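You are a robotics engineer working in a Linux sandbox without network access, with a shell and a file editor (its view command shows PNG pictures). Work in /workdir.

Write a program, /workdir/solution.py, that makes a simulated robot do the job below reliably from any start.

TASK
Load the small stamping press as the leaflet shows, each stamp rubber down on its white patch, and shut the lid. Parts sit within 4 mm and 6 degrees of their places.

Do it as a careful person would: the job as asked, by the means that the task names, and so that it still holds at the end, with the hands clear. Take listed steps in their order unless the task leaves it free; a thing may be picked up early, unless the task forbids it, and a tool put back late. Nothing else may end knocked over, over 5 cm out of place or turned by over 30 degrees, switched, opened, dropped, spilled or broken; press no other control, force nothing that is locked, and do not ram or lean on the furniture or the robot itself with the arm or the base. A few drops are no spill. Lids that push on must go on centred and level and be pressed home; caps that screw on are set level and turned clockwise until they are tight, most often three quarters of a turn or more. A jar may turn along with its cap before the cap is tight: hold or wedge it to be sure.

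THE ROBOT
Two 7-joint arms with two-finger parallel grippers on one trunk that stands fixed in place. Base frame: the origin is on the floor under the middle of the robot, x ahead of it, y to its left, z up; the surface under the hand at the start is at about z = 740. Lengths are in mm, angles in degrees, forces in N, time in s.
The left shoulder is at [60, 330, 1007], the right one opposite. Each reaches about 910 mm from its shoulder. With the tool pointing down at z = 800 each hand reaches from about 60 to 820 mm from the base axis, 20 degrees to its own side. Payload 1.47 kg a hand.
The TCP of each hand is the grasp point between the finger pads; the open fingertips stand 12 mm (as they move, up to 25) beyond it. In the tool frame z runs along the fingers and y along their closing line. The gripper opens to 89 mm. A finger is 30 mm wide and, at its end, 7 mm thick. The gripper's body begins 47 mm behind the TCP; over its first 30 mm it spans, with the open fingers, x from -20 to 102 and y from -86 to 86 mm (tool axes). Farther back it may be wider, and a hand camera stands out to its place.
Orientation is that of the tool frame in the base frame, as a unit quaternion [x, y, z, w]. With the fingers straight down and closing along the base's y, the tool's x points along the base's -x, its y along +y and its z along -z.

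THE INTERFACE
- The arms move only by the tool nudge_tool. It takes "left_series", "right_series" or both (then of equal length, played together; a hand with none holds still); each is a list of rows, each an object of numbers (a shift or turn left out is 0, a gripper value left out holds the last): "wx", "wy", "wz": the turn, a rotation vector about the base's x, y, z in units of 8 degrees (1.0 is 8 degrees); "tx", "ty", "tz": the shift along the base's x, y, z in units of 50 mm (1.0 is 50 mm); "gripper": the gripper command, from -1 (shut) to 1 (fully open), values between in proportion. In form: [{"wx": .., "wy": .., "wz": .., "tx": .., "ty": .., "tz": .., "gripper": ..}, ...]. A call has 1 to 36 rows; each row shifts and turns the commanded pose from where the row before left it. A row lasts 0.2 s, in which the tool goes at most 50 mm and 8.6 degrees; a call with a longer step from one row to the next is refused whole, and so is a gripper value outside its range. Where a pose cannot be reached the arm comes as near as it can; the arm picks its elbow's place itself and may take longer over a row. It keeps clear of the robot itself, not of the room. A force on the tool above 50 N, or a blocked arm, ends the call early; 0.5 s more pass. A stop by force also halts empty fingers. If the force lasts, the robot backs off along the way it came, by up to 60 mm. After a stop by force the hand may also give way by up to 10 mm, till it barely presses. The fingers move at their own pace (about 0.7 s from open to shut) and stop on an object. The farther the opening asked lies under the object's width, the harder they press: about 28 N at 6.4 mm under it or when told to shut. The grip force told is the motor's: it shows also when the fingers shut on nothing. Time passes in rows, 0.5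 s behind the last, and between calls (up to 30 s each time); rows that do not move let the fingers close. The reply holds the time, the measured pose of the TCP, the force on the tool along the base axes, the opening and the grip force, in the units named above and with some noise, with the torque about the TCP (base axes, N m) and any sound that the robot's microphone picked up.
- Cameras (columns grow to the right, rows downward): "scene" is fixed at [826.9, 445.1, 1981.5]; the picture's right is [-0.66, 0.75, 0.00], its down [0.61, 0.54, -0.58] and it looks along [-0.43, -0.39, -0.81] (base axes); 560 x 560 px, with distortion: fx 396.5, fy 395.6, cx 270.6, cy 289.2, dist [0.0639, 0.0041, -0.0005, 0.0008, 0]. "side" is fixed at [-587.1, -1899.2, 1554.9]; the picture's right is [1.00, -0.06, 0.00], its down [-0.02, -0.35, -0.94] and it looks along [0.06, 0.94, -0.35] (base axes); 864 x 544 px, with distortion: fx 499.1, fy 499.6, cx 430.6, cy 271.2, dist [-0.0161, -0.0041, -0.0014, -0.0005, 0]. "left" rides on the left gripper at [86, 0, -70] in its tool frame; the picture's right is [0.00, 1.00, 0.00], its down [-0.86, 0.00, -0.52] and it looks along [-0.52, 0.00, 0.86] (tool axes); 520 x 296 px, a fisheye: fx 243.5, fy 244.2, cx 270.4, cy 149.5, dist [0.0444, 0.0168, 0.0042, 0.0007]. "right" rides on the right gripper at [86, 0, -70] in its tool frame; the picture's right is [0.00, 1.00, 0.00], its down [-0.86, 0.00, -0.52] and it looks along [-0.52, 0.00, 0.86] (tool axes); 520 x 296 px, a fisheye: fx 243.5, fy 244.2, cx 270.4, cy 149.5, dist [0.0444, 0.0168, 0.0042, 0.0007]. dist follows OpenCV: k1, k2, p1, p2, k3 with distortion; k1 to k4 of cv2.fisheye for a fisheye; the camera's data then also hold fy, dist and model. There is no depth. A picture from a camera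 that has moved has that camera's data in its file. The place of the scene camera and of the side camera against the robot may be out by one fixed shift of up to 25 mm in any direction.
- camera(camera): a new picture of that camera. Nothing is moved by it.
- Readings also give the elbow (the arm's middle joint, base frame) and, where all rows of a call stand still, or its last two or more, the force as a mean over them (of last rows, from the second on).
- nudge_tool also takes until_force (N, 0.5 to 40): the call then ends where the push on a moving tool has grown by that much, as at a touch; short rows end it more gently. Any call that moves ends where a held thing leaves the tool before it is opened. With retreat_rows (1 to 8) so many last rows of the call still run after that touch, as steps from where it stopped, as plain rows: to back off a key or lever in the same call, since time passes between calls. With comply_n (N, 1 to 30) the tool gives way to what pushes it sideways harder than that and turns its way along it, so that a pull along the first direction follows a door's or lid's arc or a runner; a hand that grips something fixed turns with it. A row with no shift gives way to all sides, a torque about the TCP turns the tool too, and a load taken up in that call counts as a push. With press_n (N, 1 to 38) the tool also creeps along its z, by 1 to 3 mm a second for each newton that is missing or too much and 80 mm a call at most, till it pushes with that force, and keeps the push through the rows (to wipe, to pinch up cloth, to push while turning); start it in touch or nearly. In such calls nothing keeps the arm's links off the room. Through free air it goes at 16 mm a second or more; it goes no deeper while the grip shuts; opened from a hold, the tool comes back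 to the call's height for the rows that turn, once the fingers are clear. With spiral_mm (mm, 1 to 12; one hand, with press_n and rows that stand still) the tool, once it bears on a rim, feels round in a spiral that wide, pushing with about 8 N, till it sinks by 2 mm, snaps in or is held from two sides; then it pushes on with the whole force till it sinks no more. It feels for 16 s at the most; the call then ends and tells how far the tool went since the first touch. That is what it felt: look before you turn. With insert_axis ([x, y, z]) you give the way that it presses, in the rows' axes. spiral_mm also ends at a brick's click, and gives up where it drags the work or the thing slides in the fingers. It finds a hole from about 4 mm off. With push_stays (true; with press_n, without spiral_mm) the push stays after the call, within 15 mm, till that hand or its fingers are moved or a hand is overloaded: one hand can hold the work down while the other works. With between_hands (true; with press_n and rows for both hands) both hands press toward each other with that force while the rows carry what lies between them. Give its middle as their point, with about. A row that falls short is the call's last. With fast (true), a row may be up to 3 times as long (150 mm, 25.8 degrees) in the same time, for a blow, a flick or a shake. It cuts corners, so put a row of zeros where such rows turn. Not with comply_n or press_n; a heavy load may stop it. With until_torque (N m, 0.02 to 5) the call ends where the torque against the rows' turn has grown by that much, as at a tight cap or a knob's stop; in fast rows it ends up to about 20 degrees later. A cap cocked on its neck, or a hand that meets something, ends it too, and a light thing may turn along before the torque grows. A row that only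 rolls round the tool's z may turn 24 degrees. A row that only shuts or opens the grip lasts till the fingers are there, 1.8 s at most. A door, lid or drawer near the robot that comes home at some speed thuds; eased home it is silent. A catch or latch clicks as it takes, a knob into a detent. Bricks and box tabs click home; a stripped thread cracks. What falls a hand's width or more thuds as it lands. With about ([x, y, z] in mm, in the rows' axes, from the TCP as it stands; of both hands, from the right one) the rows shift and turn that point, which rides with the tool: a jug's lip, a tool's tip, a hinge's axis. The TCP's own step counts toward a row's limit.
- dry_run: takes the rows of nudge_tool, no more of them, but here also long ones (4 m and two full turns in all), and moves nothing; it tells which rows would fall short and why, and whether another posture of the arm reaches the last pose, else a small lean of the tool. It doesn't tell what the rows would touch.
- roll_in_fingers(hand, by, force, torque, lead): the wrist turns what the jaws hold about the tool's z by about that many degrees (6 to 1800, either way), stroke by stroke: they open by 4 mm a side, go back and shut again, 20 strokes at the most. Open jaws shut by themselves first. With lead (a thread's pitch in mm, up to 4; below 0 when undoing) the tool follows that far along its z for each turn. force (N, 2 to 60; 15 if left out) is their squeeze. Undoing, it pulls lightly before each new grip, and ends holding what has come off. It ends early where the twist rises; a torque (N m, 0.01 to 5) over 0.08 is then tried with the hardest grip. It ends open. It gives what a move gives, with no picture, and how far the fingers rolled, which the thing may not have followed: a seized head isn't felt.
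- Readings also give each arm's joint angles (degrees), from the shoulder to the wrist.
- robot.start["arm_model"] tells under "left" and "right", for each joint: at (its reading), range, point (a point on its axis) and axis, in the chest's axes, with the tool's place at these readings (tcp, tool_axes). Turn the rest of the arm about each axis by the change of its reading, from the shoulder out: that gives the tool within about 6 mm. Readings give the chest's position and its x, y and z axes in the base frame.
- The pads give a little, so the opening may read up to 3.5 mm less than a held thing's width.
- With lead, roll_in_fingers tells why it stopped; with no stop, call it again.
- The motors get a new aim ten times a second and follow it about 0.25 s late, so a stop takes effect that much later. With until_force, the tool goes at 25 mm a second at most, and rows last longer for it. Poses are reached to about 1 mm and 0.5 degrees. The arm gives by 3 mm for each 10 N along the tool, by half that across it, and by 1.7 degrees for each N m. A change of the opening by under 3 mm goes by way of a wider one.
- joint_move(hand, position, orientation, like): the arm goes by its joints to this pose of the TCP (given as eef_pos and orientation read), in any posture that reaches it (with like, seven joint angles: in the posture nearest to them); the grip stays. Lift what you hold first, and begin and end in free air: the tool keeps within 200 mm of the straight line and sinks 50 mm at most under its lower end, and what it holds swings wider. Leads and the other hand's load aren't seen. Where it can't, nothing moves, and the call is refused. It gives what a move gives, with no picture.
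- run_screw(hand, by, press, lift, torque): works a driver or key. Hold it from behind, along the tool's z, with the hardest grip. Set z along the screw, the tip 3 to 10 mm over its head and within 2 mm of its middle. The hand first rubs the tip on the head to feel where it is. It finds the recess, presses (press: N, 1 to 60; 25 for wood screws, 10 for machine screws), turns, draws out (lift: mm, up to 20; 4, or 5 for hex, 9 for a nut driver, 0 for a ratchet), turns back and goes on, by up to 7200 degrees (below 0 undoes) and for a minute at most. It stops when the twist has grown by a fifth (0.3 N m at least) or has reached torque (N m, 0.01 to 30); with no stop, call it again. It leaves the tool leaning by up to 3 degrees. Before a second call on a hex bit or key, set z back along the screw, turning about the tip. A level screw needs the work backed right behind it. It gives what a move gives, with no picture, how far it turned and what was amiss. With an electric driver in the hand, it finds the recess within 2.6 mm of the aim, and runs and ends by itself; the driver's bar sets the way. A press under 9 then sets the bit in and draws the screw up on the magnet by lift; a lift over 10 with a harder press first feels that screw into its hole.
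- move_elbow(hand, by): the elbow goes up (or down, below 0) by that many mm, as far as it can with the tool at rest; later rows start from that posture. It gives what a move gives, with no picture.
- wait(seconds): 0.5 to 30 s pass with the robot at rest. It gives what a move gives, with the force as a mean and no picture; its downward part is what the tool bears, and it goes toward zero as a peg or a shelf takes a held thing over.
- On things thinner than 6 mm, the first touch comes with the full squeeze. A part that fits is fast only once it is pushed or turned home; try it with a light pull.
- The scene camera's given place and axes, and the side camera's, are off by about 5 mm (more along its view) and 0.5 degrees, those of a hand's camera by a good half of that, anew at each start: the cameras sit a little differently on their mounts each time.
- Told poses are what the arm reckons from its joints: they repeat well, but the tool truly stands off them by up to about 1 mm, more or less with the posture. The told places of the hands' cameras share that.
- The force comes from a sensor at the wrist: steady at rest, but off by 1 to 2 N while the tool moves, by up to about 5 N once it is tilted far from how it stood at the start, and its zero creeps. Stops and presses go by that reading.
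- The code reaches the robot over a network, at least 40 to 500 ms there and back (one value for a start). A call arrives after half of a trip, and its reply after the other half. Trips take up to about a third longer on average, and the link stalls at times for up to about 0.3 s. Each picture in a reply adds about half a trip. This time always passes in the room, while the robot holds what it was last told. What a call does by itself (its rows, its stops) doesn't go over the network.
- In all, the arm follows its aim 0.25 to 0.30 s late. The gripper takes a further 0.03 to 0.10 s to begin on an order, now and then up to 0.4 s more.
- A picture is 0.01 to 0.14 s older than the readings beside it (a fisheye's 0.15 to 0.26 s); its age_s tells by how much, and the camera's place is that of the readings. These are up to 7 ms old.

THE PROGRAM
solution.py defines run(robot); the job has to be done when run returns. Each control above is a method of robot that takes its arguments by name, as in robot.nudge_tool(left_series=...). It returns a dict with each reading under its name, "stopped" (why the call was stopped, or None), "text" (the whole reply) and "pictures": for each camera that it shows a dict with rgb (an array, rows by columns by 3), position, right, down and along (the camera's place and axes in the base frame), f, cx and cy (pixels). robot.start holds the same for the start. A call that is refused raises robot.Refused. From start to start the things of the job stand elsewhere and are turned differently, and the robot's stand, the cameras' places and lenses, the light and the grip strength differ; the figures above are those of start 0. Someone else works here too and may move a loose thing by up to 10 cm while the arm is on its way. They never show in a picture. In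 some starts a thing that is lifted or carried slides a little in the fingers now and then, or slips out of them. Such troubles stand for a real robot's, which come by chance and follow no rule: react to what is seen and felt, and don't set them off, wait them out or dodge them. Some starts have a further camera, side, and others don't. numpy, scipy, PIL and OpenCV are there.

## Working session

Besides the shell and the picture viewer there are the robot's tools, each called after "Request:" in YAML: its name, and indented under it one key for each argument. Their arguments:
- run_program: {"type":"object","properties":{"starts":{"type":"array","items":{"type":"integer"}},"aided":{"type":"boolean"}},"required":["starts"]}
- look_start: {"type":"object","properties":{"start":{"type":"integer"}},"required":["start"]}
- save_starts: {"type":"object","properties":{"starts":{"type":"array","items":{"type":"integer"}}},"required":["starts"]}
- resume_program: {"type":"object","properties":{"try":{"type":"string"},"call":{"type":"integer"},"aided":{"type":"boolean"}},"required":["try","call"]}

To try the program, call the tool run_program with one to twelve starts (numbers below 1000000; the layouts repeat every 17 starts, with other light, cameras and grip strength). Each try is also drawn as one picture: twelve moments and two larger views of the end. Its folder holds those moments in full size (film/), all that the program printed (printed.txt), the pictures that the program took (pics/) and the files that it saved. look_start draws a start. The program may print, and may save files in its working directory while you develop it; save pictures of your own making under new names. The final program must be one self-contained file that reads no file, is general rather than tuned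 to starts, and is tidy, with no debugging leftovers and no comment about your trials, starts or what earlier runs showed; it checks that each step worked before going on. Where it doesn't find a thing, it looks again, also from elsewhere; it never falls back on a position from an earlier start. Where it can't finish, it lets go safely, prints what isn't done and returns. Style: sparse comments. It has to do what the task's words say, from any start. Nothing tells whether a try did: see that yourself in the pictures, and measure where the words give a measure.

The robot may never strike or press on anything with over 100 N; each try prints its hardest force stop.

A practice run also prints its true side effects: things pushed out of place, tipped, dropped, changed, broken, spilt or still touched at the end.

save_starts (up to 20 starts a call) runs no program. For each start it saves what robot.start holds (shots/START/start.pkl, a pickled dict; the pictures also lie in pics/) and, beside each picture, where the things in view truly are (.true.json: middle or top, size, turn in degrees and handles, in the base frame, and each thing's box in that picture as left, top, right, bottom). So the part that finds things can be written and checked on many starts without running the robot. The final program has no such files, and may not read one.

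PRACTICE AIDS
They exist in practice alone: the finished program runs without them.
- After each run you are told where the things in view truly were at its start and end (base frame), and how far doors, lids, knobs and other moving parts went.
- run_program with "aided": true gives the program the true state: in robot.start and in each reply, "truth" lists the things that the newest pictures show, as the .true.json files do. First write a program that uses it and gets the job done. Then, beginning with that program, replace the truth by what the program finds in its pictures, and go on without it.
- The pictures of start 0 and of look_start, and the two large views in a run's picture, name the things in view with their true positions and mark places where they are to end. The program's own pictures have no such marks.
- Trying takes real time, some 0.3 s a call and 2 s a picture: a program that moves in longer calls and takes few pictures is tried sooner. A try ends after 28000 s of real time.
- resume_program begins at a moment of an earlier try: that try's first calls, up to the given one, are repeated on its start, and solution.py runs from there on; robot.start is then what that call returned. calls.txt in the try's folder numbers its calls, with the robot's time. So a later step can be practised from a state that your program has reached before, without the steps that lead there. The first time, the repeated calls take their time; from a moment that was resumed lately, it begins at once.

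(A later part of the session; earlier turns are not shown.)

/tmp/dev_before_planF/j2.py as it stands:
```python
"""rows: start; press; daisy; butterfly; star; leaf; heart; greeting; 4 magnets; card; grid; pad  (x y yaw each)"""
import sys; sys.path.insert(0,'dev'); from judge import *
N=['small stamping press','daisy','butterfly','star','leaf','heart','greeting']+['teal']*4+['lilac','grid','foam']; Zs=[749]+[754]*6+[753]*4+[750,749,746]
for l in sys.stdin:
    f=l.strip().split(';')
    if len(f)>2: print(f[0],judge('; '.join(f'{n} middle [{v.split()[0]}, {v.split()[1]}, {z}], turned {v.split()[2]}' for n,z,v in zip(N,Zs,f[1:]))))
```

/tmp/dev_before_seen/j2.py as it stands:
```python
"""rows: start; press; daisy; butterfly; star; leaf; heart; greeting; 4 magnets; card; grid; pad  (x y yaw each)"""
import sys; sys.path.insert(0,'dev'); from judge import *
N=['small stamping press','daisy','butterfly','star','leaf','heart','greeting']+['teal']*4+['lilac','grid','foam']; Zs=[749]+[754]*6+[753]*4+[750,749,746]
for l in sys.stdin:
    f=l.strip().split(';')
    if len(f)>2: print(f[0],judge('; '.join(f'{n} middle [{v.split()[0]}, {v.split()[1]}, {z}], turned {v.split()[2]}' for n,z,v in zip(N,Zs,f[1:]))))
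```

Request:
run_program:
  starts: [1111,1112,1113,1114,1115,1116,1117,1118,1119,1120,1121,1122]
  aided: false

```text
start 1111: the program ran to its end; ended at 1026 s after 553 calls; force stops 0; side effects: none; picture: runs/089_start1111/film.png
truly, at the start (base frame, mm): small stamping press middle [550.0, -2.0, 749.0], turned 92.0 degrees; daisy rubber stamp middle [745.0, 412.0, 752.0], turned 90.0 degrees; butterfly rubber stamp middle [745.0, 348.0, 752.0], turned 90.0 degrees; star rubber stamp middle [747.0, 284.0, 752.0], turned 90.0 degrees; leaf rubber stamp middle [678.0, 420.0, 752.0], turned 90.0 degrees; heart rubber stamp middle [678.0, 372.0, 752.0], turned 90.0 degrees; greeting rubber stamp middle [678.0, 298.0, 752.0], turned 90.0 degrees; teal magnet middle [619.0, 321.0, 752.0], turned -139.0 degrees; teal magnet middle [682.0, 517.0, 744.0], turned -50.0 degrees; teal magnet middle [581.0, 487.0, 744.0], turned 111.0 degrees; teal magnet middle [699.0, 99.0, 744.0], turned 105.0 degrees; lilac card panel middle [611.0, -245.0, 803.0], turned -67.0 degrees; magnetic grid sheet middle [626.0, -282.0, 820.0], turned -67.0 degrees; thick foam pad middle [642.0, -319.0, 820.0], turned 113.0 degrees; small press lid middle [544.0, 188.0, 760.0], turned to 178.0 degrees (shut 0.0, open 178.0); sheet holder middle [626.0, -282.0, 756.0], turned -67.0 degrees
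truly, at the end (base frame, mm): small stamping press middle [550.0, -2.0, 749.0], turned 92.0 degrees; daisy rubber stamp middle [526.0, -46.0, 754.0], turned -87.0 degrees; butterfly rubber stamp middle [512.0, 5.0, 754.0], turned -103.0 degrees; star rubber stamp middle [562.0, 9.0, 754.0], turned -87.0 degrees; leaf rubber stamp middle [585.0, -57.0, 754.0], turned -67.0 degrees; heart rubber stamp middle [585.0, -22.0, 754.0], turned -87.0 degrees; greeting rubber stamp middle [627.0, -18.0, 754.0], turned -88.0 degrees; teal magnet middle [521.0, 40.0, 753.0], turned -177.0 degrees; teal magnet middle [612.0, 44.0, 753.0], turned 2.0 degrees; teal magnet middle [479.0, 2.0, 753.0], turned 92.0 degrees; teal magnet middle [480.0, -52.0, 753.0], turned 92.0 degrees; lilac card panel middle [568.0, -22.0, 750.0], turned 92.0 degrees; magnetic grid sheet middle [549.0, -6.0, 749.0], turned 92.0 degrees; thick foam pad middle [549.0, -6.0, 746.0], turned 92.0 degrees; small press lid middle [550.0, -7.0, 761.0], turned to -0.2 degrees (shut 0.0, open 178.0); sheet holder middle [626.0, -282.0, 756.0], turned -67.0 degrees
truly, parts that move: small press lid turns from 0 (shut) to 178 (open) degrees: 178 at the start, -0.2 to 178 on the way, -0.2 at the end; brown carton back wall turns from 90 (shut) to 0 (open) degrees: 178 at the start, 178 to 178 on the way, 178 at the end; brown carton left wall turns from 90 (shut) to 0 (open) degrees: 2 at the start, 2 to 2 on the way, 2 at the end
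The press is loaded and shut.

start 1112: the program ran to its end; ended at 1168 s after 759 calls; force stops 0; side effects: none; picture: runs/089_start1112/film.png
truly, at the start (base frame, mm): small stamping press middle [608.0, -35.0, 749.0], turned 171.0 degrees; daisy rubber stamp middle [695.0, 412.0, 752.0], turned 90.0 degrees; butterfly rubber stamp middle [695.0, 348.0, 752.0], turned 90.0 degrees; star rubber stamp middle [697.0, 284.0, 752.0], turned 90.0 degrees; leaf rubber stamp middle [628.0, 420.0, 752.0], turned 90.0 degrees; heart rubber stamp middle [628.0, 372.0, 752.0], turned 90.0 degrees; greeting rubber stamp middle [628.0, 298.0, 752.0], turned 90.0 degrees; teal magnet middle [525.0, 260.0, 752.0], turned -170.0 degrees; teal magnet middle [384.0, 363.0, 744.0], turned -1.0 degrees; teal magnet middle [450.0, 225.0, 744.0], turned 91.0 degrees; teal magnet middle [452.0, 85.0, 744.0], turned 56.0 degrees; lilac card panel middle [598.0, -253.0, 803.0], turned -77.0 degrees; magnetic grid sheet middle [606.0, -292.0, 820.0], turned -77.0 degrees; thick foam pad middle [615.0, -331.0, 820.0], turned 103.0 degrees; small press lid middle [421.0, -5.0, 760.0], turned to 178.0 degrees (shut 0.0, open 178.0); sheet holder middle [606.0, -292.0, 756.0], turned -77.0 degrees
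truly, at the end (base frame, mm): small stamping press middle [608.0, -34.0, 749.0], turned 171.0 degrees; daisy rubber stamp middle [648.0, -65.0, 754.0], turned -9.0 degrees; butterfly rubber stamp middle [594.0, -70.0, 754.0], turned -24.0 degrees; star rubber stamp middle [600.0, -21.0, 754.0], turned -8.0 degrees; leaf rubber stamp middle [670.0, -9.0, 754.0], turned 12.0 degrees; heart rubber stamp middle [636.0, -5.0, 754.0], turned -8.0 degrees; greeting rubber stamp middle [638.0, 38.0, 754.0], turned -9.0 degrees; teal magnet middle [591.0, -103.0, 753.0], turned 172.0 degrees; teal magnet middle [645.0, -111.0, 753.0], turned -9.0 degrees; teal magnet middle [562.0, -56.0, 753.0], turned 82.0 degrees; teal magnet middle [576.0, 35.0, 753.0], turned 82.0 degrees; lilac card panel middle [632.0, -20.0, 750.0], turned 171.0 degrees; magnetic grid sheet middle [612.0, -35.0, 749.0], turned 171.0 degrees; thick foam pad middle [612.0, -36.0, 746.0], turned 171.0 degrees; small press lid middle [613.0, -35.0, 761.0], turned to -0.2 degrees (shut 0.0, open 178.0); press leaflet middle [860.0, 78.0, 873.0], turned -89.0 degrees
truly, parts that move: small press lid turns from 0 (shut) to 178 (open) degrees: 178 at the start, -0.2 to 178 on the way, -0.2 at the end; brown carton back bottom flap turns from 90 (shut) to 0 (open) degrees: 0 at the start, 0 to 0 on the way, 0 at the end
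The press is loaded and shut.

start 1113: the program ran to its end; ended at 1195 s after 882 calls; force stops 0; side effects: none; picture: runs/089_start1113/film.png
truly, at the start (base frame, mm): small stamping press middle [524.0, -30.0, 749.0], turned 114.0 degrees; daisy rubber stamp middle [695.0, 362.0, 752.0], turned 90.0 degrees; butterfly rubber stamp middle [695.0, 298.0, 752.0], turned 90.0 degrees; star rubber stamp middle [696.0, 234.0, 752.0], turned 90.0 degrees; leaf rubber stamp middle [628.0, 370.0, 752.0], turned 90.0 degrees; heart rubber stamp middle [627.0, 322.0, 752.0], turned 90.0 degrees; greeting rubber stamp middle [628.0, 248.0, 752.0], turned 90.0 degrees; teal magnet middle [761.0, 440.0, 744.0], turned 138.0 degrees; teal magnet middle [723.0, 46.0, 744.0], turned -56.0 degrees; teal magnet middle [721.0, 110.0, 744.0], turned 83.0 degrees; teal magnet middle [678.0, 143.0, 744.0], turned 109.0 degrees; lilac card panel middle [578.0, -309.0, 803.0], turned -95.0 degrees; magnetic grid sheet middle [574.0, -349.0, 820.0], turned -95.0 degrees; thick foam pad middle [570.0, -389.0, 820.0], turned 85.0 degrees; small press lid middle [446.0, 143.0, 760.0], turned to 178.0 degrees (shut 0.0, open 178.0); sheet holder middle [574.0, -349.0, 756.0], turned -95.0 degrees
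truly, at the end (base frame, mm): small stamping press middle [525.0, -24.0, 749.0], turned 113.0 degrees; daisy rubber stamp middle [695.0, 362.0, 752.0], turned 90.0 degrees; butterfly rubber stamp middle [695.0, 298.0, 752.0], turned 90.0 degrees; star rubber stamp middle [696.0, 234.0, 752.0], turned 90.0 degrees; leaf rubber stamp middle [628.0, 370.0, 752.0], turned 90.0 degrees; heart rubber stamp middle [627.0, 322.0, 752.0], turned 90.0 degrees; greeting rubber stamp middle [628.0, 248.0, 752.0], turned 90.0 degrees; teal magnet middle [486.0, 1.0, 754.0], turned -157.0 degrees; teal magnet middle [563.0, 46.0, 753.0], turned 22.0 degrees; teal magnet middle [452.0, -42.0, 753.0], turned 113.0 degrees; teal magnet middle [470.0, -97.0, 753.0], turned 115.0 degrees; lilac card panel middle [548.0, -37.0, 750.0], turned 113.0 degrees; magnetic grid sheet middle [526.0, -28.0, 749.0], turned 113.0 degrees; thick foam pad middle [525.0, -27.0, 746.0], turned 113.0 degrees; small press lid middle [452.0, 151.0, 760.0], turned to 178.0 degrees (shut 0.0, open 178.0); stamp board middle [610.0, 300.0, 744.0], turned -90.0 degrees
truly, parts that move: small press lid turns from 0 (shut) to 178 (open) degrees: 178 at the start, 178 to 178 on the way, 178 at the end
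Not done: magnets, stamps, shutting the lid (a magnet cannot be brought to its place).

start 1114: the program ran to its end; ended at 1036 s after 605 calls; force stops 0; side effects: none; picture: runs/089_start1114/film.png
truly, at the start (base frame, mm): small stamping press middle [555.0, 66.0, 749.0], turned -73.0 degrees; daisy rubber stamp middle [745.0, 412.0, 752.0], turned 90.0 degrees; butterfly rubber stamp middle [745.0, 348.0, 752.0], turned 90.0 degrees; star rubber stamp middle [746.0, 284.0, 752.0], turned 90.0 degrees; leaf rubber stamp middle [678.0, 420.0, 752.0], turned 90.0 degrees; heart rubber stamp middle [677.0, 372.0, 752.0], turned 90.0 degrees; greeting rubber stamp middle [678.0, 298.0, 752.0], turned 90.0 degrees; teal magnet middle [444.0, 241.0, 744.0], turned -154.0 degrees; teal magnet middle [683.0, 504.0, 744.0], turned 54.0 degrees; teal magnet middle [831.0, 427.0, 744.0], turned 144.0 degrees; teal magnet middle [530.0, 455.0, 750.0], turned 128.0 degrees; lilac card panel middle [638.0, -250.0, 803.0], turned -89.0 degrees; magnetic grid sheet middle [639.0, -290.0, 820.0], turned 91.0 degrees; thick foam pad middle [640.0, -330.0, 820.0], turned 92.0 degrees; small press lid middle [611.0, -115.0, 760.0], turned to 178.0 degrees (shut 0.0, open 178.0); sheet holder middle [639.0, -290.0, 756.0], turned -89.0 degrees
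truly, at the end (base frame, mm): small stamping press middle [555.0, 66.0, 749.0], turned -73.0 degrees; daisy rubber stamp middle [564.0, 114.0, 754.0], turned 107.0 degrees; butterfly rubber stamp middle [593.0, 70.0, 754.0], turned 92.0 degrees; star rubber stamp middle [545.0, 53.0, 754.0], turned 107.0 degrees; leaf rubber stamp middle [505.0, 109.0, 754.0], turned 128.0 degrees; heart rubber stamp middle [516.0, 76.0, 754.0], turned 108.0 degrees; greeting rubber stamp middle [476.0, 61.0, 754.0], turned 107.0 degrees; teal magnet middle [508.0, 5.0, 753.0], turned -163.0 degrees; teal magnet middle [593.0, 33.0, 753.0], turned 17.0 degrees; teal magnet middle [608.0, 131.0, 753.0], turned 107.0 degrees; teal magnet middle [625.0, 80.0, 753.0], turned 107.0 degrees; lilac card panel middle [531.0, 81.0, 750.0], turned -73.0 degrees; magnetic grid sheet middle [554.0, 70.0, 749.0], turned -73.0 degrees; thick foam pad middle [554.0, 70.0, 746.0], turned -73.0 degrees; small press lid middle [553.0, 70.0, 761.0], turned to -0.2 degrees (shut 0.0, open 178.0); stamp board middle [660.0, 350.0, 744.0], turned -90.0 degrees
truly, parts that move: small press lid turns from 0 (shut) to 178 (open) degrees: 178 at the start, -0.2 to 178 on the way, -0.2 at the end
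The press is loaded and shut.

start 1115: the program ran to its end; ended at 1249 s after 743 calls; force stops 0; side effects: none; picture: runs/089_start1115/film.png
truly, at the start (base frame, mm): small stamping press middle [406.0, 0.0, 749.0], turned 79.0 degrees; daisy rubber stamp middle [695.0, 412.0, 752.0], turned 90.0 degrees; butterfly rubber stamp middle [695.0, 348.0, 752.0], turned 90.0 degrees; star rubber stamp middle [697.0, 284.0, 752.0], turned 90.0 degrees; leaf rubber stamp middle [628.0, 420.0, 752.0], turned 90.0 degrees; heart rubber stamp middle [628.0, 372.0, 752.0], turned 90.0 degrees; greeting rubber stamp middle [628.0, 298.0, 752.0], turned 90.0 degrees; teal magnet middle [446.0, 205.0, 744.0], turned -30.0 degrees; teal magnet middle [756.0, 360.0, 744.0], turned -135.0 degrees; teal magnet middle [460.0, 282.0, 744.0], turned -84.0 degrees; teal magnet middle [384.0, 310.0, 744.0], turned 97.0 degrees; lilac card panel middle [579.0, -231.0, 803.0], turned -114.0 degrees; magnetic grid sheet middle [562.0, -268.0, 820.0], turned -114.0 degrees; thick foam pad middle [546.0, -304.0, 820.0], turned 66.0 degrees; sheet holder middle [562.0, -268.0, 756.0], turned -114.0 degrees; small press lid middle [441.0, 187.0, 760.0], turned to 178.0 degrees (shut 0.0, open 178.0)
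truly, at the end (base frame, mm): small stamping press middle [406.0, 1.0, 749.0], turned 80.0 degrees; daisy rubber stamp middle [376.0, -38.0, 754.0], turned -100.0 degrees; butterfly rubber stamp middle [372.0, 14.0, 754.0], turned -114.0 degrees; star rubber stamp middle [422.0, 8.0, 754.0], turned -100.0 degrees; leaf rubber stamp middle [429.0, -61.0, 754.0], turned -79.0 degrees; heart rubber stamp middle [437.0, -28.0, 754.0], turned -100.0 degrees; greeting rubber stamp middle [478.0, -31.0, 754.0], turned -100.0 degrees; teal magnet middle [388.0, 48.0, 753.0], turned -10.0 degrees; teal magnet middle [329.0, -34.0, 753.0], turned -100.0 degrees; teal magnet middle [476.0, 31.0, 753.0], turned 170.0 degrees; teal magnet middle [338.0, 21.0, 753.0], turned 80.0 degrees; lilac card panel middle [420.0, -24.0, 750.0], turned 80.0 degrees; magnetic grid sheet middle [405.0, -3.0, 749.0], turned 80.0 degrees; thick foam pad middle [405.0, -3.0, 746.0], turned 80.0 degrees; small press lid middle [405.0, -4.0, 761.0], turned to -0.2 degrees (shut 0.0, open 178.0); sheet holder middle [562.0, -268.0, 756.0], turned -114.0 degrees
truly, parts that move: small press lid turns from 0 (shut) to 178 (open) degrees: 178 at the start, -0.2 to 178 on the way, -0.2 at the end
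The press is loaded and shut.

start 1116: the program ran to its end; ended at 1021 s after 642 calls; force stops 0; side effects: none; picture: runs/089_start1116/film.png
truly, at the start (base frame, mm): small stamping press middle [587.0, -175.0, 749.0], turned 165.0 degrees; daisy rubber stamp middle [695.0, 312.0, 752.0], turned 90.0 degrees; butterfly rubber stamp middle [695.0, 248.0, 752.0], turned 90.0 degrees; star rubber stamp middle [696.0, 184.0, 752.0], turned 90.0 degrees; leaf rubber stamp middle [628.0, 320.0, 752.0], turned 90.0 degrees; heart rubber stamp middle [627.0, 272.0, 752.0], turned 90.0 degrees; greeting rubber stamp middle [628.0, 198.0, 752.0], turned 90.0 degrees; teal magnet middle [493.0, 320.0, 752.0], turned 131.0 degrees; teal magnet middle [452.0, 63.0, 744.0], turned 148.0 degrees; teal magnet middle [643.0, 127.0, 748.0], turned 57.0 degrees; teal magnet middle [766.0, 303.0, 744.0], turned -90.0 degrees; lilac card panel middle [616.0, -370.0, 803.0], turned -98.0 degrees; magnetic grid sheet middle [610.0, -410.0, 820.0], turned -98.0 degrees; thick foam pad middle [605.0, -449.0, 820.0], turned 82.0 degrees; small press lid middle [404.0, -126.0, 760.0], turned to 178.0 degrees (shut 0.0, open 178.0); teal napkin middle [616.0, 512.0, 762.0], its own corners [[526.0, 576.0, 783.0], [540.0, 447.0, 744.0], [699.0, 454.0, 744.0], [674.0, 573.0, 744.0]], 29% lying open
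truly, at the end (base frame, mm): small stamping press middle [587.0, -175.0, 749.0], turned 165.0 degrees; daisy rubber stamp middle [621.0, -210.0, 754.0], turned -15.0 degrees; butterfly rubber stamp middle [569.0, -210.0, 754.0], turned -30.0 degrees; star rubber stamp middle [580.0, -161.0, 754.0], turned -15.0 degrees; leaf rubber stamp middle [650.0, -157.0, 754.0], turned 5.0 degrees; heart rubber stamp middle [617.0, -149.0, 754.0], turned -16.0 degrees; greeting rubber stamp middle [624.0, -107.0, 754.0], turned -15.0 degrees; teal magnet middle [539.0, -190.0, 753.0], turned 75.0 degrees; teal magnet middle [561.0, -103.0, 753.0], turned 75.0 degrees; teal magnet middle [560.0, -242.0, 753.0], turned -15.0 degrees; teal magnet middle [613.0, -256.0, 753.0], turned -15.0 degrees; lilac card panel middle [612.0, -163.0, 750.0], turned 165.0 degrees; magnetic grid sheet middle [591.0, -177.0, 749.0], turned 165.0 degrees; thick foam pad middle [590.0, -176.0, 746.0], turned 165.0 degrees; small press lid middle [591.0, -176.0, 761.0], turned to -0.2 degrees (shut 0.0, open 178.0); sheet holder middle [610.0, -410.0, 756.0], turned -98.0 degrees
truly, parts that move: small press lid turns from 0 (shut) to 178 (open) degrees: 178 at the start, -0.2 to 178 on the way, -0.2 at the end; brown carton back bottom flap turns from 90 (shut) to 0 (open) degrees: 0 at the start, 0 to 0 on the way, 0 at the end
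The press is loaded and shut.

start 1117: the program ran to its end; ended at 1224 s after 616 calls; force stops 0; side effects: none; picture: runs/089_start1117/film.png
truly, at the start (base frame, mm): small stamping press middle [604.0, -25.0, 749.0], turned 148.0 degrees; daisy rubber stamp middle [745.0, 362.0, 752.0], turned 90.0 degrees; butterfly rubber stamp middle [745.0, 298.0, 752.0], turned 90.0 degrees; star rubber stamp middle [746.0, 234.0, 752.0], turned 90.0 degrees; leaf rubber stamp middle [678.0, 370.0, 752.0], turned 90.0 degrees; heart rubber stamp middle [677.0, 322.0, 752.0], turned 90.0 degrees; greeting rubber stamp middle [678.0, 248.0, 752.0], turned 90.0 degrees; teal magnet middle [685.0, 167.0, 744.0], turned -113.0 degrees; teal magnet middle [825.0, 398.0, 744.0], turned 10.0 degrees; teal magnet middle [524.0, 368.0, 749.0], turned -140.0 degrees; teal magnet middle [395.0, 282.0, 744.0], turned -170.0 degrees; lilac card panel middle [666.0, -291.0, 803.0], turned -81.0 degrees; magnetic grid sheet middle [672.0, -330.0, 820.0], turned -81.0 degrees; thick foam pad middle [679.0, -370.0, 820.0], turned 99.0 degrees; small press lid middle [443.0, 76.0, 760.0], turned to 178.0 degrees (shut 0.0, open 178.0); sheet holder middle [672.0, -330.0, 756.0], turned -81.0 degrees
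truly, at the end (base frame, mm): small stamping press middle [604.0, -25.0, 749.0], turned 148.0 degrees; daisy rubber stamp middle [627.0, -69.0, 754.0], turned -31.0 degrees; butterfly rubber stamp middle [577.0, -52.0, 754.0], turned -46.0 degrees; star rubber stamp middle [602.0, -8.0, 754.0], turned -31.0 degrees; leaf rubber stamp middle [669.0, -27.0, 754.0], turned -11.0 degrees; heart rubber stamp middle [640.0, -7.0, 754.0], turned -31.0 degrees; greeting rubber stamp middle [660.0, 31.0, 754.0], turned -31.0 degrees; teal magnet middle [562.0, -81.0, 753.0], turned -31.0 degrees; teal magnet middle [553.0, -25.0, 753.0], turned 59.0 degrees; teal magnet middle [600.0, 51.0, 753.0], turned -121.0 degrees; teal magnet middle [607.0, -109.0, 753.0], turned 149.0 degrees; lilac card panel middle [631.0, -21.0, 750.0], turned 148.0 degrees; magnetic grid sheet middle [607.0, -27.0, 749.0], turned 148.0 degrees; thick foam pad middle [606.0, -26.0, 746.0], turned 148.0 degrees; small press lid middle [608.0, -27.0, 761.0], turned to -0.2 degrees (shut 0.0, open 178.0); press leaflet middle [908.0, -41.0, 873.0], turned -88.0 degrees
truly, parts that move: small press lid turns from 0 (shut) to 178 (open) degrees: 178 at the start, -0.2 to 178 on the way, -0.2 at the end
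The press is loaded and shut.

start 1118: the program ran to its end; ended at 1052 s after 673 calls; force stops 0; side effects: none; picture: runs/089_start1118/film.png
truly, at the start (base frame, mm): small stamping press middle [589.0, -37.0, 749.0], turned 122.0 degrees; daisy rubber stamp middle [695.0, 362.0, 752.0], turned 90.0 degrees; butterfly rubber stamp middle [695.0, 298.0, 752.0], turned 90.0 degrees; star rubber stamp middle [697.0, 234.0, 752.0], turned 90.0 degrees; leaf rubber stamp middle [628.0, 370.0, 752.0], turned 90.0 degrees; heart rubber stamp middle [628.0, 322.0, 752.0], turned 90.0 degrees; greeting rubber stamp middle [628.0, 248.0, 752.0], turned 90.0 degrees; teal magnet middle [706.0, 423.0, 746.0], turned -171.0 degrees; teal magnet middle [385.0, 241.0, 744.0], turned -19.0 degrees; teal magnet middle [475.0, 304.0, 744.0], turned -86.0 degrees; teal magnet middle [606.0, 445.0, 744.0], turned 50.0 degrees; lilac card panel middle [646.0, -294.0, 803.0], turned -102.0 degrees; magnetic grid sheet middle [637.0, -333.0, 820.0], turned -102.0 degrees; thick foam pad middle [628.0, -372.0, 820.0], turned 78.0 degrees; small press lid middle [488.0, 124.0, 760.0], turned to 178.0 degrees (shut 0.0, open 178.0); stamp board middle [610.0, 300.0, 744.0], turned -90.0 degrees
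truly, at the end (base frame, mm): small stamping press middle [589.0, -37.0, 749.0], turned 122.0 degrees; daisy rubber stamp middle [590.0, -87.0, 754.0], turned -57.0 degrees; butterfly rubber stamp middle [553.0, -50.0, 754.0], turned -73.0 degrees; star rubber stamp middle [594.0, -23.0, 754.0], turned -57.0 degrees; leaf rubber stamp middle [647.0, -67.0, 754.0], turned -38.0 degrees; heart rubber stamp middle [630.0, -37.0, 754.0], turned -58.0 degrees; greeting rubber stamp middle [662.0, -12.0, 754.0], turned -58.0 degrees; teal magnet middle [619.0, 33.0, 753.0], turned -148.0 degrees; teal magnet middle [526.0, -69.0, 753.0], turned -58.0 degrees; teal magnet middle [543.0, -14.0, 753.0], turned -148.0 degrees; teal magnet middle [554.0, -114.0, 753.0], turned 122.0 degrees; lilac card panel middle [615.0, -46.0, 750.0], turned 122.0 degrees; magnetic grid sheet middle [591.0, -41.0, 749.0], turned 122.0 degrees; thick foam pad middle [591.0, -39.0, 746.0], turned 122.0 degrees; small press lid middle [591.0, -41.0, 761.0], turned to -0.2 degrees (shut 0.0, open 178.0); press leaflet middle [852.0, 1.0, 873.0], turned -89.0 degrees
truly, parts that move: small press lid turns from 0 (shut) to 178 (open) degrees: 178 at the start, -0.2 to 178 on the way, -0.2 at the end
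The press is loaded and shut.

start 1119: the program ran to its end; ended at 1570 s after 797 calls; force stops 0; side effects: none; picture: runs/089_start1119/film.png
truly, at the start (base frame, mm): small stamping press middle [517.0, -57.0, 749.0], turned 106.0 degrees; daisy rubber stamp middle [695.0, 362.0, 752.0], turned 90.0 degrees; butterfly rubber stamp middle [695.0, 298.0, 752.0], turned 90.0 degrees; star rubber stamp middle [697.0, 234.0, 752.0], turned 90.0 degrees; leaf rubber stamp middle [628.0, 370.0, 752.0], turned 90.0 degrees; heart rubber stamp middle [628.0, 322.0, 752.0], turned 90.0 degrees; greeting rubber stamp middle [628.0, 248.0, 752.0], turned 90.0 degrees; teal magnet middle [432.0, 222.0, 744.0], turned 161.0 degrees; teal magnet middle [757.0, 315.0, 744.0], turned -126.0 degrees; teal magnet middle [552.0, 287.0, 752.0], turned -168.0 degrees; teal magnet middle [489.0, 284.0, 752.0], turned 50.0 degrees; lilac card panel middle [578.0, -277.0, 803.0], turned -90.0 degrees; magnetic grid sheet middle [578.0, -317.0, 820.0], turned -90.0 degrees; thick foam pad middle [578.0, -357.0, 820.0], turned 90.0 degrees; small press lid middle [464.0, 125.0, 760.0], turned to 178.0 degrees (shut 0.0, open 178.0); stamp board middle [610.0, 300.0, 744.0], turned -90.0 degrees
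truly, at the end (base frame, mm): small stamping press middle [517.0, -57.0, 749.0], turned 106.0 degrees; daisy rubber stamp middle [506.0, -105.0, 754.0], turned -74.0 degrees; butterfly rubber stamp middle [480.0, -60.0, 754.0], turned -89.0 degrees; star rubber stamp middle [526.0, -44.0, 754.0], turned -74.0 degrees; leaf rubber stamp middle [566.0, -102.0, 754.0], turned -52.0 degrees; heart rubber stamp middle [556.0, -69.0, 754.0], turned -73.0 degrees; greeting rubber stamp middle [595.0, -54.0, 754.0], turned -74.0 degrees; teal magnet middle [564.0, 2.0, 753.0], turned -164.0 degrees; teal magnet middle [463.0, -123.0, 753.0], turned -74.0 degrees; teal magnet middle [477.0, -24.0, 753.0], turned -164.0 degrees; teal magnet middle [447.0, -70.0, 753.0], turned 106.0 degrees; lilac card panel middle [540.0, -72.0, 750.0], turned 106.0 degrees; magnetic grid sheet middle [518.0, -59.0, 749.0], turned 106.0 degrees; thick foam pad middle [517.0, -59.0, 746.0], turned 107.0 degrees; small press lid middle [518.0, -61.0, 761.0], turned to -0.2 degrees (shut 0.0, open 178.0); sheet holder middle [578.0, -317.0, 756.0], turned -90.0 degrees
truly, parts that move: small press lid turns from 0 (shut) to 178 (open) degrees: 178 at the start, -0.2 to 178 on the way, -0.2 at the end
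The press is loaded and shut.

start 1120: the program ran to its end; ended at 1314 s after 760 calls; force stops 0; side effects: none; picture: runs/089_start1120/film.png
truly, at the start (base frame, mm): small stamping press middle [562.0, -157.0, 749.0], turned 82.0 degrees; daisy rubber stamp middle [695.0, 262.0, 752.0], turned 90.0 degrees; butterfly rubber stamp middle [695.0, 198.0, 752.0], turned 90.0 degrees; star rubber stamp middle [696.0, 134.0, 752.0], turned 90.0 degrees; leaf rubber stamp middle [628.0, 270.0, 752.0], turned 90.0 degrees; heart rubber stamp middle [627.0, 222.0, 752.0], turned 90.0 degrees; greeting rubber stamp middle [628.0, 148.0, 752.0], turned 90.0 degrees; teal magnet middle [801.0, 213.0, 744.0], turned -4.0 degrees; teal magnet middle [538.0, 250.0, 752.0], turned -36.0 degrees; teal magnet middle [698.0, 320.0, 749.0], turned -60.0 degrees; teal magnet middle [467.0, 241.0, 746.0], turned -100.0 degrees; lilac card panel middle [596.0, -393.0, 803.0], turned -81.0 degrees; magnetic grid sheet middle [602.0, -433.0, 820.0], turned -81.0 degrees; thick foam pad middle [608.0, -472.0, 820.0], turned 99.0 degrees; stamp board middle [610.0, 200.0, 744.0], turned -90.0 degrees; small press lid middle [589.0, 31.0, 760.0], turned to 178.0 degrees (shut 0.0, open 178.0)
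truly, at the end (base frame, mm): small stamping press middle [562.0, -156.0, 749.0], turned 82.0 degrees; daisy rubber stamp middle [533.0, -197.0, 754.0], turned -98.0 degrees; butterfly rubber stamp middle [527.0, -145.0, 754.0], turned -111.0 degrees; star rubber stamp middle [576.0, -149.0, 754.0], turned -97.0 degrees; leaf rubber stamp middle [588.0, -217.0, 754.0], turned -78.0 degrees; heart rubber stamp middle [594.0, -183.0, 754.0], turned -97.0 degrees; greeting rubber stamp middle [636.0, -185.0, 754.0], turned -97.0 degrees; teal magnet middle [540.0, -111.0, 753.0], turned -7.0 degrees; teal magnet middle [494.0, -139.0, 753.0], turned -97.0 degrees; teal magnet middle [487.0, -193.0, 753.0], turned -97.0 degrees; teal magnet middle [630.0, -123.0, 753.0], turned 173.0 degrees; lilac card panel middle [577.0, -180.0, 750.0], turned 82.0 degrees; magnetic grid sheet middle [561.0, -160.0, 749.0], turned 82.0 degrees; thick foam pad middle [562.0, -159.0, 746.0], turned 82.0 degrees; small press lid middle [562.0, -161.0, 761.0], turned to -0.2 degrees (shut 0.0, open 178.0); press leaflet middle [860.0, -81.0, 873.0], turned -93.0 degrees
truly, parts that move: small press lid turns from 0 (shut) to 178 (open) degrees: 178 at the start, -0.2 to 178 on the way, -0.2 at the end
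The press is loaded and shut.

start 1121: the program ran to its end; ended at 1446 s after 747 calls; force stops 0; side effects: none; picture: runs/089_start1121/film.png
truly, at the start (base frame, mm): small stamping press middle [448.0, -65.0, 749.0], turned 74.0 degrees; daisy rubber stamp middle [695.0, 312.0, 752.0], turned 90.0 degrees; butterfly rubber stamp middle [695.0, 248.0, 752.0], turned 90.0 degrees; star rubber stamp middle [696.0, 184.0, 752.0], turned 90.0 degrees; leaf rubber stamp middle [628.0, 320.0, 752.0], turned 90.0 degrees; heart rubber stamp middle [627.0, 272.0, 752.0], turned 90.0 degrees; greeting rubber stamp middle [628.0, 198.0, 752.0], turned 90.0 degrees; teal magnet middle [594.0, 246.0, 752.0], turned -94.0 degrees; teal magnet middle [645.0, -36.0, 744.0], turned -112.0 degrees; teal magnet middle [539.0, 395.0, 744.0], turned -12.0 degrees; teal magnet middle [637.0, 137.0, 749.0], turned -156.0 degrees; lilac card panel middle [620.0, -346.0, 803.0], turned -95.0 degrees; magnetic grid sheet middle [617.0, -386.0, 820.0], turned -95.0 degrees; thick foam pad middle [613.0, -426.0, 820.0], turned 85.0 degrees; sheet holder middle [617.0, -386.0, 756.0], turned -95.0 degrees; small press lid middle [499.0, 117.0, 760.0], turned to 178.0 degrees (shut 0.0, open 178.0)
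truly, at the end (base frame, mm): small stamping press middle [448.0, -65.0, 749.0], turned 75.0 degrees; daisy rubber stamp middle [412.0, -100.0, 754.0], turned -105.0 degrees; butterfly rubber stamp middle [414.0, -48.0, 754.0], turned -120.0 degrees; star rubber stamp middle [463.0, -59.0, 754.0], turned -104.0 degrees; leaf rubber stamp middle [466.0, -129.0, 754.0], turned -85.0 degrees; heart rubber stamp middle [475.0, -96.0, 754.0], turned -105.0 degrees; greeting rubber stamp middle [516.0, -104.0, 754.0], turned -105.0 degrees; teal magnet middle [368.0, -91.0, 753.0], turned -105.0 degrees; teal magnet middle [432.0, -16.0, 753.0], turned 165.0 degrees; teal magnet middle [381.0, -39.0, 753.0], turned 75.0 degrees; teal magnet middle [520.0, -41.0, 753.0], turned -15.0 degrees; lilac card panel middle [460.0, -90.0, 750.0], turned 75.0 degrees; magnetic grid sheet middle [446.0, -69.0, 749.0], turned 75.0 degrees; thick foam pad middle [447.0, -68.0, 746.0], turned 75.0 degrees; small press lid middle [447.0, -69.0, 761.0], turned to -0.2 degrees (shut 0.0, open 178.0); cut-out holder middle [520.0, -55.0, 529.0], turned -90.0 degrees
truly, parts that move: small press lid turns from 0 (shut) to 178 (open) degrees: 178 at the start, -0.2 to 178 on the way, -0.2 at the end
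The press is loaded and shut.

start 1122: the program ran to its end; ended at 943 s after 605 calls; force stops 0; side effects: none; picture: runs/089_start1122/film.png
truly, at the start (base frame, mm): small stamping press middle [484.0, 15.0, 749.0], turned 122.0 degrees; daisy rubber stamp middle [695.0, 362.0, 752.0], turned 90.0 degrees; butterfly rubber stamp middle [695.0, 298.0, 752.0], turned 90.0 degrees; star rubber stamp middle [696.0, 234.0, 752.0], turned 90.0 degrees; leaf rubber stamp middle [628.0, 370.0, 752.0], turned 90.0 degrees; heart rubber stamp middle [627.0, 322.0, 752.0], turned 90.0 degrees; greeting rubber stamp middle [628.0, 248.0, 752.0], turned 90.0 degrees; teal magnet middle [599.0, 461.0, 744.0], turned -16.0 degrees; teal magnet middle [710.0, 146.0, 744.0], turned -157.0 degrees; teal magnet middle [531.0, 410.0, 751.0], turned 55.0 degrees; teal magnet middle [775.0, 287.0, 744.0], turned -21.0 degrees; lilac card panel middle [619.0, -277.0, 803.0], turned -98.0 degrees; magnetic grid sheet middle [613.0, -316.0, 820.0], turned -98.0 degrees; thick foam pad middle [608.0, -356.0, 820.0], turned 82.0 degrees; small press lid middle [384.0, 176.0, 760.0], turned to 178.0 degrees (shut 0.0, open 178.0); stamp board middle [610.0, 300.0, 744.0], turned -90.0 degrees
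truly, at the end (base frame, mm): small stamping press middle [484.0, 16.0, 749.0], turned 121.0 degrees; daisy rubber stamp middle [486.0, -34.0, 754.0], turned -58.0 degrees; butterfly rubber stamp middle [448.0, 4.0, 754.0], turned -74.0 degrees; star rubber stamp middle [491.0, 31.0, 754.0], turned -59.0 degrees; leaf rubber stamp middle [543.0, -15.0, 754.0], turned -38.0 degrees; heart rubber stamp middle [526.0, 15.0, 754.0], turned -58.0 degrees; greeting rubber stamp middle [559.0, 40.0, 754.0], turned -59.0 degrees; teal magnet middle [515.0, 84.0, 753.0], turned 31.0 degrees; teal magnet middle [421.0, -14.0, 753.0], turned -59.0 degrees; teal magnet middle [440.0, 38.0, 753.0], turned -149.0 degrees; teal magnet middle [448.0, -63.0, 753.0], turned -59.0 degrees; lilac card panel middle [511.0, 7.0, 750.0], turned 121.0 degrees; magnetic grid sheet middle [486.0, 12.0, 749.0], turned 121.0 degrees; thick foam pad middle [485.0, 13.0, 746.0], turned 122.0 degrees; small press lid middle [487.0, 12.0, 761.0], turned to -0.2 degrees (shut 0.0, open 178.0); stamp board middle [610.0, 300.0, 744.0], turned -90.0 degrees
truly, parts that move: small press lid turns from 0 (shut) to 178 (open) degrees: 178 at the start, -0.2 to 178 on the way, -0.2 at the end
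The press is loaded and shut.
```

```bash
cd /workdir && cat > /tmp/r089.txt <<'E'
1111;550 -2 92;526 -46 -87;512 5 -103;562 9 -87;585 -57 -67;585 -22 -87;627 -18 -88;521 40 -177;612 44 2;479 2 92;480 -52 92;568 -22 92;549 -6 92;549 -6 92
1112;608 -34 171;648 -65 -9;594 -70 -24;600 -21 -8;670 -9 12;636 -5 -8;638 38 -9;591 -103 172;645 -111 -9;562 -56 82;576 35 82;632 -20 171;612 -35 171;612 -36 171
1113;525 -24 113;695 362 90;695 298 90;696 234 90;628 370 90;627 322 90;628 248 90;486 1 -157;563 46 22;452 -42 113;470 -97 115;548 -37 113;526 -28 113;525 -27 113
1114;555 66 -73;564 114 107;593 70 92;545 53 107;505 109 128;516 76 108;476 61 107;508 5 -163;593 33 17;608 131 107;625 80 107;531 81 -73;554 70 -73;554 70 -73
1115;406 1 80;376 -38 -100;372 14 -114;422 8 -100;429 -61 -79;437 -28 -100;478 -31 -100;388 48 -10;329 -34 -100;476 31 170;338 21 80;420 -24 80;405 -3 80;405 -3 80
1116;587 -175 165;621 -210 -15;569 -210 -30;580 -161 -15;650 -157 5;617 -149 -16;624 -107 -15;539 -190 75;561 -103 75;560 -242 -15;613 -256 -15;612 -163 165;591 -177 165;590 -176 165
1117;604 -25 148;627 -69 -31;577 -52 -46;602 -8 -31;669 -27 -11;640 -7 -31;660 31 -31;562 -81 -31;553 -25 59;600 51 -121;607 -109 149;631 -21 148;607 -27 148;606 -26 148
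1118;589 -37 122;590 -87 -57;553 -50 -73;594 -23 -57;647 -67 -38;630 -37 -58;662 -12 -58;619 33 -148;526 -69 -58;543 -14 -148;554 -114 122;615 -46 122;591 -41 122;591 -39 122
1119;517 -57 106;506 -105 -74;480 -60 -89;526 -44 -74;566 -102 -52;556 -69 -73;595 -54 -74;564 2 -164;463 -123 -74;477 -24 -164;447 -70 106;540 -72 106;518 -59 106;517 -59 107
1120;562 -156 82;533 -197 -98;527 -145 -111;576 -149 -97;588 -217 -78;594 -183 -97;636 -185 -97;540 -111 -7;494 -139 -97;487 -193 -97;630 -123 173;577 -180 82;561 -160 82;562 -159 82
1121;448 -65 75;412 -100 -105;414 -48 -120;463 -59 -104;466 -129 -85;475 -96 -105;516 -104 -105;368 -91 -105;432 -16 165;381 -39 75;520 -41 -15;460 -90 75;446 -69 75;447 -68 75
1122;484 16 121;486 -34 -58;448 4 -74;491 31 -59;543 -15 -38;526 15 -58;559 40 -59;515 84 31;421 -14 -59;440 38 -149;448 -63 -59;511 7 121;486 12 121;485 13 122
E
python3 dev/j2.py < /tmp/r089.txt; cp solution.py /tmp/solution_final_b.py; python3 - <<'E'
import glob,cv2,numpy as np
fs=sorted(glob.glob('runs/089_start1113/pics/*.png'))
print([f.split('/')[-1][:-4].replace('_left','L').replace('_right','R') for f in fs])
E
cat dev/x3.py; cat dev/h.py | head -40
```

```text
1111 fo1.2 gr1.2 li1.1 te2.7 te2.1 te1.6 te2.4 st0.9 bu0.6 da1.1 gr0.6 le1.0 he1.2  worst 2.7 mm 1 deg
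1112 fo1.6 gr0.7 li0.4 te1.7 te2.4 te2.0 te0.9 st1.2 bu0.5 da1.1 gr1.1 le0.8 he1.5  worst 2.4 mm 1 deg
1113 fo1.4 gr0.9 li2.0 te10.3 te6.9 te3.4 te8.1 st293.5/y157 bu389.2/y172 da469.4/y157 gr261.2/y157 le435.8/y137 he358.6/y157  worst 469.4 mm 172 deg
1114 fo0.7 gr0.7 li0.6 te1.1 te2.1 te1.2 te3.1 st0.7 bu0.6 da1.8 gr1.2 le1.7 he1.4  worst 3.1 mm 1 deg
1115 fo0.7 gr0.7 li0.7 te0.8 te1.5 te2.0 te0.8 st1.8 bu1.9 da1.7 gr0.3 le0.6 he1.5  worst 2.0 mm 1 deg
1116 fo0.4 gr1.3 li0.5 te2.9 te3.0 te1.0 te2.3 st1.2 bu1.2 da1.5 gr1.6 le0.5 he1.4  worst 3.0 mm 1 deg
1117 fo1.3 gr0.1 li0.8 te0.8 te1.7 te1.8 te2.3 st1.1 bu0.7 da0.9 gr1.7 le1.3 he1.4  worst 2.3 mm 1 deg
1118 fo1.0 gr1.0 li0.7 te1.7 te1.9 te2.4 te2.0 st1.3 bu0.2 da1.3 gr2.1 le0.8 he0.8  worst 2.4 mm 1 deg
1119 fo1.7 gr1.4 li0.7 te1.5 te2.0 te2.7 te2.7 st0.6 bu1.1 da0.6 gr0.8 le0.8 he0.2  worst 2.7 mm 2 deg
1120 fo0.7 gr0.7 li0.3 te0.4 te0.7 te1.0 te0.7 st0.9 bu2.2 da1.9 gr1.3 le0.3 he1.2  worst 2.2 mm 2 deg
1121 fo0.4 gr1.3 li0.5 te2.3 te2.5 te2.0 te0.5 st0.2 bu0.3 da1.3 gr0.9 le0.5 he0.6  worst 2.5 mm 1 deg
1122 fo0.8 gr1.0 li0.5 te3.0 te0.9 te0.6 te1.6 st1.1 bu0.4 da0.7 gr1.3 le0.8 he1.2  worst 3.0 mm 1 deg
['000L', '000R', '000_scene', '000_side', '001L', '002R', '007R', '010R', '014R', '019L', '023L', '027L', '030L', '034L', '037L', '044R', '047R', '052R', '056R', '060R', '063R', '067R', '070R', '092R', '117R', '157R', '167R', '170R', '173R', '191R', '213R', '223R', '226R', '229R', '246R', '267R', '277R', '281R', '284R', '289L', '301L', '314L', '317L', '321L', '324L', '327L', '331L', '349L', '353L', '356L', '360L', '370L', '382L', '385L', '388L', '393L', '402L', '416L', '419L', '422L', '425L', '428L', '431L', '434L', '438L', '442L', '445L', '449L', '459L', '473L', '476L', '479L', '483L', '486L', '489L', '492L', '495L',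 '499L', '502L', '505L', '508L', '512L', '535L', '538L', '541L', '544L', '547L', '551L', '573L', '576L', '579L', '582L', '585L', '589L', '610L', '613L', '616L', '619L', '622L', '626L', '646L', '649L', '653L', '656L', '659L', '663L', '683L', '686L', '689L', '692L', '696L', '700L', '720L', '723L', '726L', '729L', '732L', '736L', '760L', '763L', '766L', '769L', '772L', '776L', '792L', '795L', '799L', '820L', '823L', '826L', '829L', '832L', '837L', '858L', '861L', '864L', '867L', '870L', '874L', '896L', '899L', '902L', '905L', '908L', '912L', '932L', '935L', '938L']


import pickle, traceback, sys
OUT=open('trace.txt','w')
def say(*a): print(*a,file=OUT,flush=True)
LOG=[]; WATCH=['']; B=[None]; SEEN={}; EV=[]
_look=Arm.look
def look(self):
    v=_look(self); b=B[0]
    LOG.append(dict(tag=traceback.extract_stack(limit=3)[1].name,t=self.state['t'],side=self.side,pic=self.state['pictures'][self.side],tool=(v.tool.p,v.tool.R),opening=v.opening,truth=self.state.get('truth'),extra=(self.mount.copy(),self.gain.copy()),press=b.press and (b.press.p,b.press.R),card=b.card and (b.card.p,b.card.R)))
    return v
Arm.look=look
_call=Arm._call
def call(self,control,**a):
    try: r=_call(self,control,**a)
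    except self.robot.Refused as e:
        say('REFUSED',control,str(e)[:150]); raise
    for w in ('heard','leant'):
        for l in r['text'].split('\n'):
            if w in l: say(f"{self.state['t']:.0f} NOTE",control,l[:100])
    if r['stopped'] and 'until_force' not in a: say(f"{self.state['t']:.0f} STOP",control,r['stopped'][:120])
    return r
Arm._call=call
np.set_printoptions(suppress=True,precision=1,linewidth=200)
def fmt(x):
    if isinstance(x,(float,np.floating)): return f'{x:.2f}' if abs(x)<1 else f'{x:.1f}'
    if isinstance(x,str): return x[:50]
    if isinstance(x,tuple): return ' '.join(fmt(y) for y in x)
    return str(x)
def TRACE(tag,arm,*a):
    if tag=='start': B[0]=arm; return
    st=B[0].left.state; out=''
    if arm: out=f" {arm.side[0]} o{arm.opening}"
    if tag in ('pinch','out','hover','side','floor','ladder','card','slide','held','put','lost','sits','swing') and st.get('truth'):
        pr=[t for t in st['truth'] if 'stamping press' in t['name']]
        P=Pose.flat(*pr[0]['centre'][:2],0,pr[0]['yaw'])@Pose.flat(-3.5,0) if pr else B[0].press
        for t in st['truth']:
            if 'size' not in t: continue
            key=(t['name'],tuple(t['centre']))
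            if key not in SEEN and len(SEEN) and 'board' not in t['name']:
                if tag in('held','hover','out','pinch','put') and arm and 'press' not in t['name']: out+=f" |{t['name'][:6]} hand{arm.pose.inv@vec(*t['centre'])} y{wrap(t['yaw']-arm.pose.yaw,180):.0f} t{t['tilt']}"
                else: out+=f" |{t['name'][:6]} {P.inv@vec(*t['centre'])} y{wrap(t['yaw']-P.yaw):.0f} t{t['tilt']}"
        for t in st['truth']: SEEN[(t['name'],tuple(t['centre']))]=1
    if tag in ('miss','lost','slid'): EV.append(f"{st['t']:.0f}{tag}")
    say(f"{st['t']:.0f} {tag}",*[fmt(x) for x in a],out)
_run=run
def judge(robot):
    T={}
    for e in LOG[-1:]+[dict(truth=robot.camera(camera='scene').get('truth'))]:
        T={}
        for t in e['truth'] or []: 'size' in t and T.setdefault((t['name'],tuple(t['centre'])),t)
        lid=[t['now'] for t in e['truth'] or [] if 'now' in t]
    T=list(T.values()); pr=[t for t in T if 'stamping press' in t['name']]
    if not pr: return ''
    P=Pose.flat(*pr[0]['centre'][:2],0,B[0].press.yaw)@Pose.flat(-3.5,0); out=[]
    for n,goal,sym,tl in [('foam',Pose.flat(0,0,746),180,None),('grid',Pose.flat(0,0,749),180,0),('lilac',CORNERED+Z*750,360,0)]+[('teal' if pl.kind is MAGNET else pl.kind.name.split()[1],CORNERED@pl.pose@Pose.flat(0,1.53*(pl.kind is STAR),0,180),180 if pl.kind is MAGNET else 360,0 if pl.kind is MAGNET else 180) for pl in PLACES]:
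        g=P@goal; c=[t for t in T if n in t['name']]
        if not c: out.append(n[:2]+'?'); continue
        t=min(c,key=lambda t:np.linalg.norm(g.p-t['centre'])); d=np.linalg.norm(g.p-t['centre']); a=wrap(t['yaw']-g.yaw,sym)
        out.append(f"{n[:2]}{d:.1f}"+(f"/y{a:.0f}" if abs(a)>2 else '')+(f"/t{t['tilt']}" if tl is not None and abs(t['tilt']-tl)>1 else ''))
    return ' '.join(out)+f' lid{lid}'
def run(robot):
    try: _run(robot)
    finally:
        pickle.dump(dict(log=LOG,truth=robot.start.get('truth') or []),open('log.pkl','wb'))
        b=B[0]; r=judge(robot) if robot.start.get('truth') and b.press else ''
        print(r,' '.join(EV[:12])); say('END',r)
import sys,pickle,glob,time,types
sys.path.insert(0,'/workdir/dev')
from ut import save,grid,gam
import os
PARTS=[f for f in ('p1','p2a','p2','p2c','p2d','p2e','p3','p3b','p3c') if os.path.exists(f'/workdir/dev/{f}.py')]
exec(compile(''.join(open(f'/workdir/dev/{f}.py').read() for f in PARTS),'/tmp/all.py','exec'))
open('/tmp/all.py','w').write(''.join(open(f'/workdir/dev/{f}.py').read() for f in PARTS))
def TRACE(*a): pass
np.set_printoptions(suppress=True,precision=2,linewidth=200)
def loadrun(d):
    D=pickle.load(open(d+'/log.pkl','rb'))
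    arms={s:types.SimpleNamespace(side=s,mount=np.zeros(6),gain=np.ones(3)) for s in ('left','right')}
    views=[]
    for e in D['log']:
        v=View(e['pic'],arms[e['side']],Pose(*e['tool']),e['opening']); v.tag=e['tag']; v.extra=e.get('extra'); v.truth=e['truth']; views.append(v)
    T={}
    for t in list(D['truth'])+[t for e in D['log'] for t in (e['truth'] or [])]: T.setdefault((t['name'],tuple(t['centre'])),t)
    return arms,views,list(T.values())
def named(T,n): return [t for t in T if n in t['name']]
def true_press(T):
    pr=named(T,'stamping press')[0]; return Pose.flat(*pr['centre'][:2],0,pr['yaw'])@Pose.flat(-3.5,0)
RUNS=[d for d in sorted(glob.glob('/workdir/runs/01[01]_start*')) if os.path.exists(d+'/log.pkl') and os.path.getsize(d+'/log.pkl')>1e6]
def u8(x): return np.clip(x,0,255).astype(np.uint8)
def starts(d,arms):
    out=[]
    for s in ('left','right'):
        import json
        p=json.load(open(f'{d}/pics/000_{s}.json')); p['rgb']=cv2.imread(f'{d}/pics/000_{s}.png')[...,::-1]
        R=np.array([p['right'],p['down'],p['along']]).T@np.array([[0,1,0],[-0.8556,0,-0.5176],[-0.5176,0,0.8556]])
        v=View(p,arms[s],Pose(np.array(p['position'])-R@CAMERA_AT,R),88.8); v.tag='start'; out.append(v); arms[s].gain=measure_cast(v)
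    return out
def calibrated(d):
    arms,views,T=loadrun(d); S=starts(d,arms)
    c=find_press(S+[v for v in views if v.tag=='survey'][:2]); P={}
    for s in ('right','left'):
        P[s],q=fit_marks([v for v in views if v.tag in('press','survey') and v.arm.side==s],c,press_marks,(20,20,0,0,0,5),(12,8,4,2,2),True)
    return arms,views,T,S,P
NAMED=dict(star=STAR,butterfly=BUTTERFLY,daisy=DAISY,greeting=GREETING,leaf=LEAF,heart=HEART)
def tilt(p): return np.degrees(np.arccos(np.clip(p.R[2,2],-1,1)))
def overlay(v,items,c,half=60,s=3):
```

```bash
cd /workdir && python3 - <<'E'
import glob,cv2,numpy as np
ids=['314','349','382','416','442','473','476','479','483','486','495','499','512','535','573','610','683','792']
ims=[cv2.putText(cv2.imread(f'runs/089_start1113/pics/{i}_left.png'),i,(5,20),0,0.7,(0,255,255),2) for i in ids]
while len(ims)%3: ims.append(np.zeros_like(ims[0]))
cv2.imwrite('/tmp/m.png',np.vstack([np.hstack(ims[i:i+3]) for i in range(0,len(ims),3)]))
E
sh mk.sh dev/x3.py
```

```text
(no output)
```

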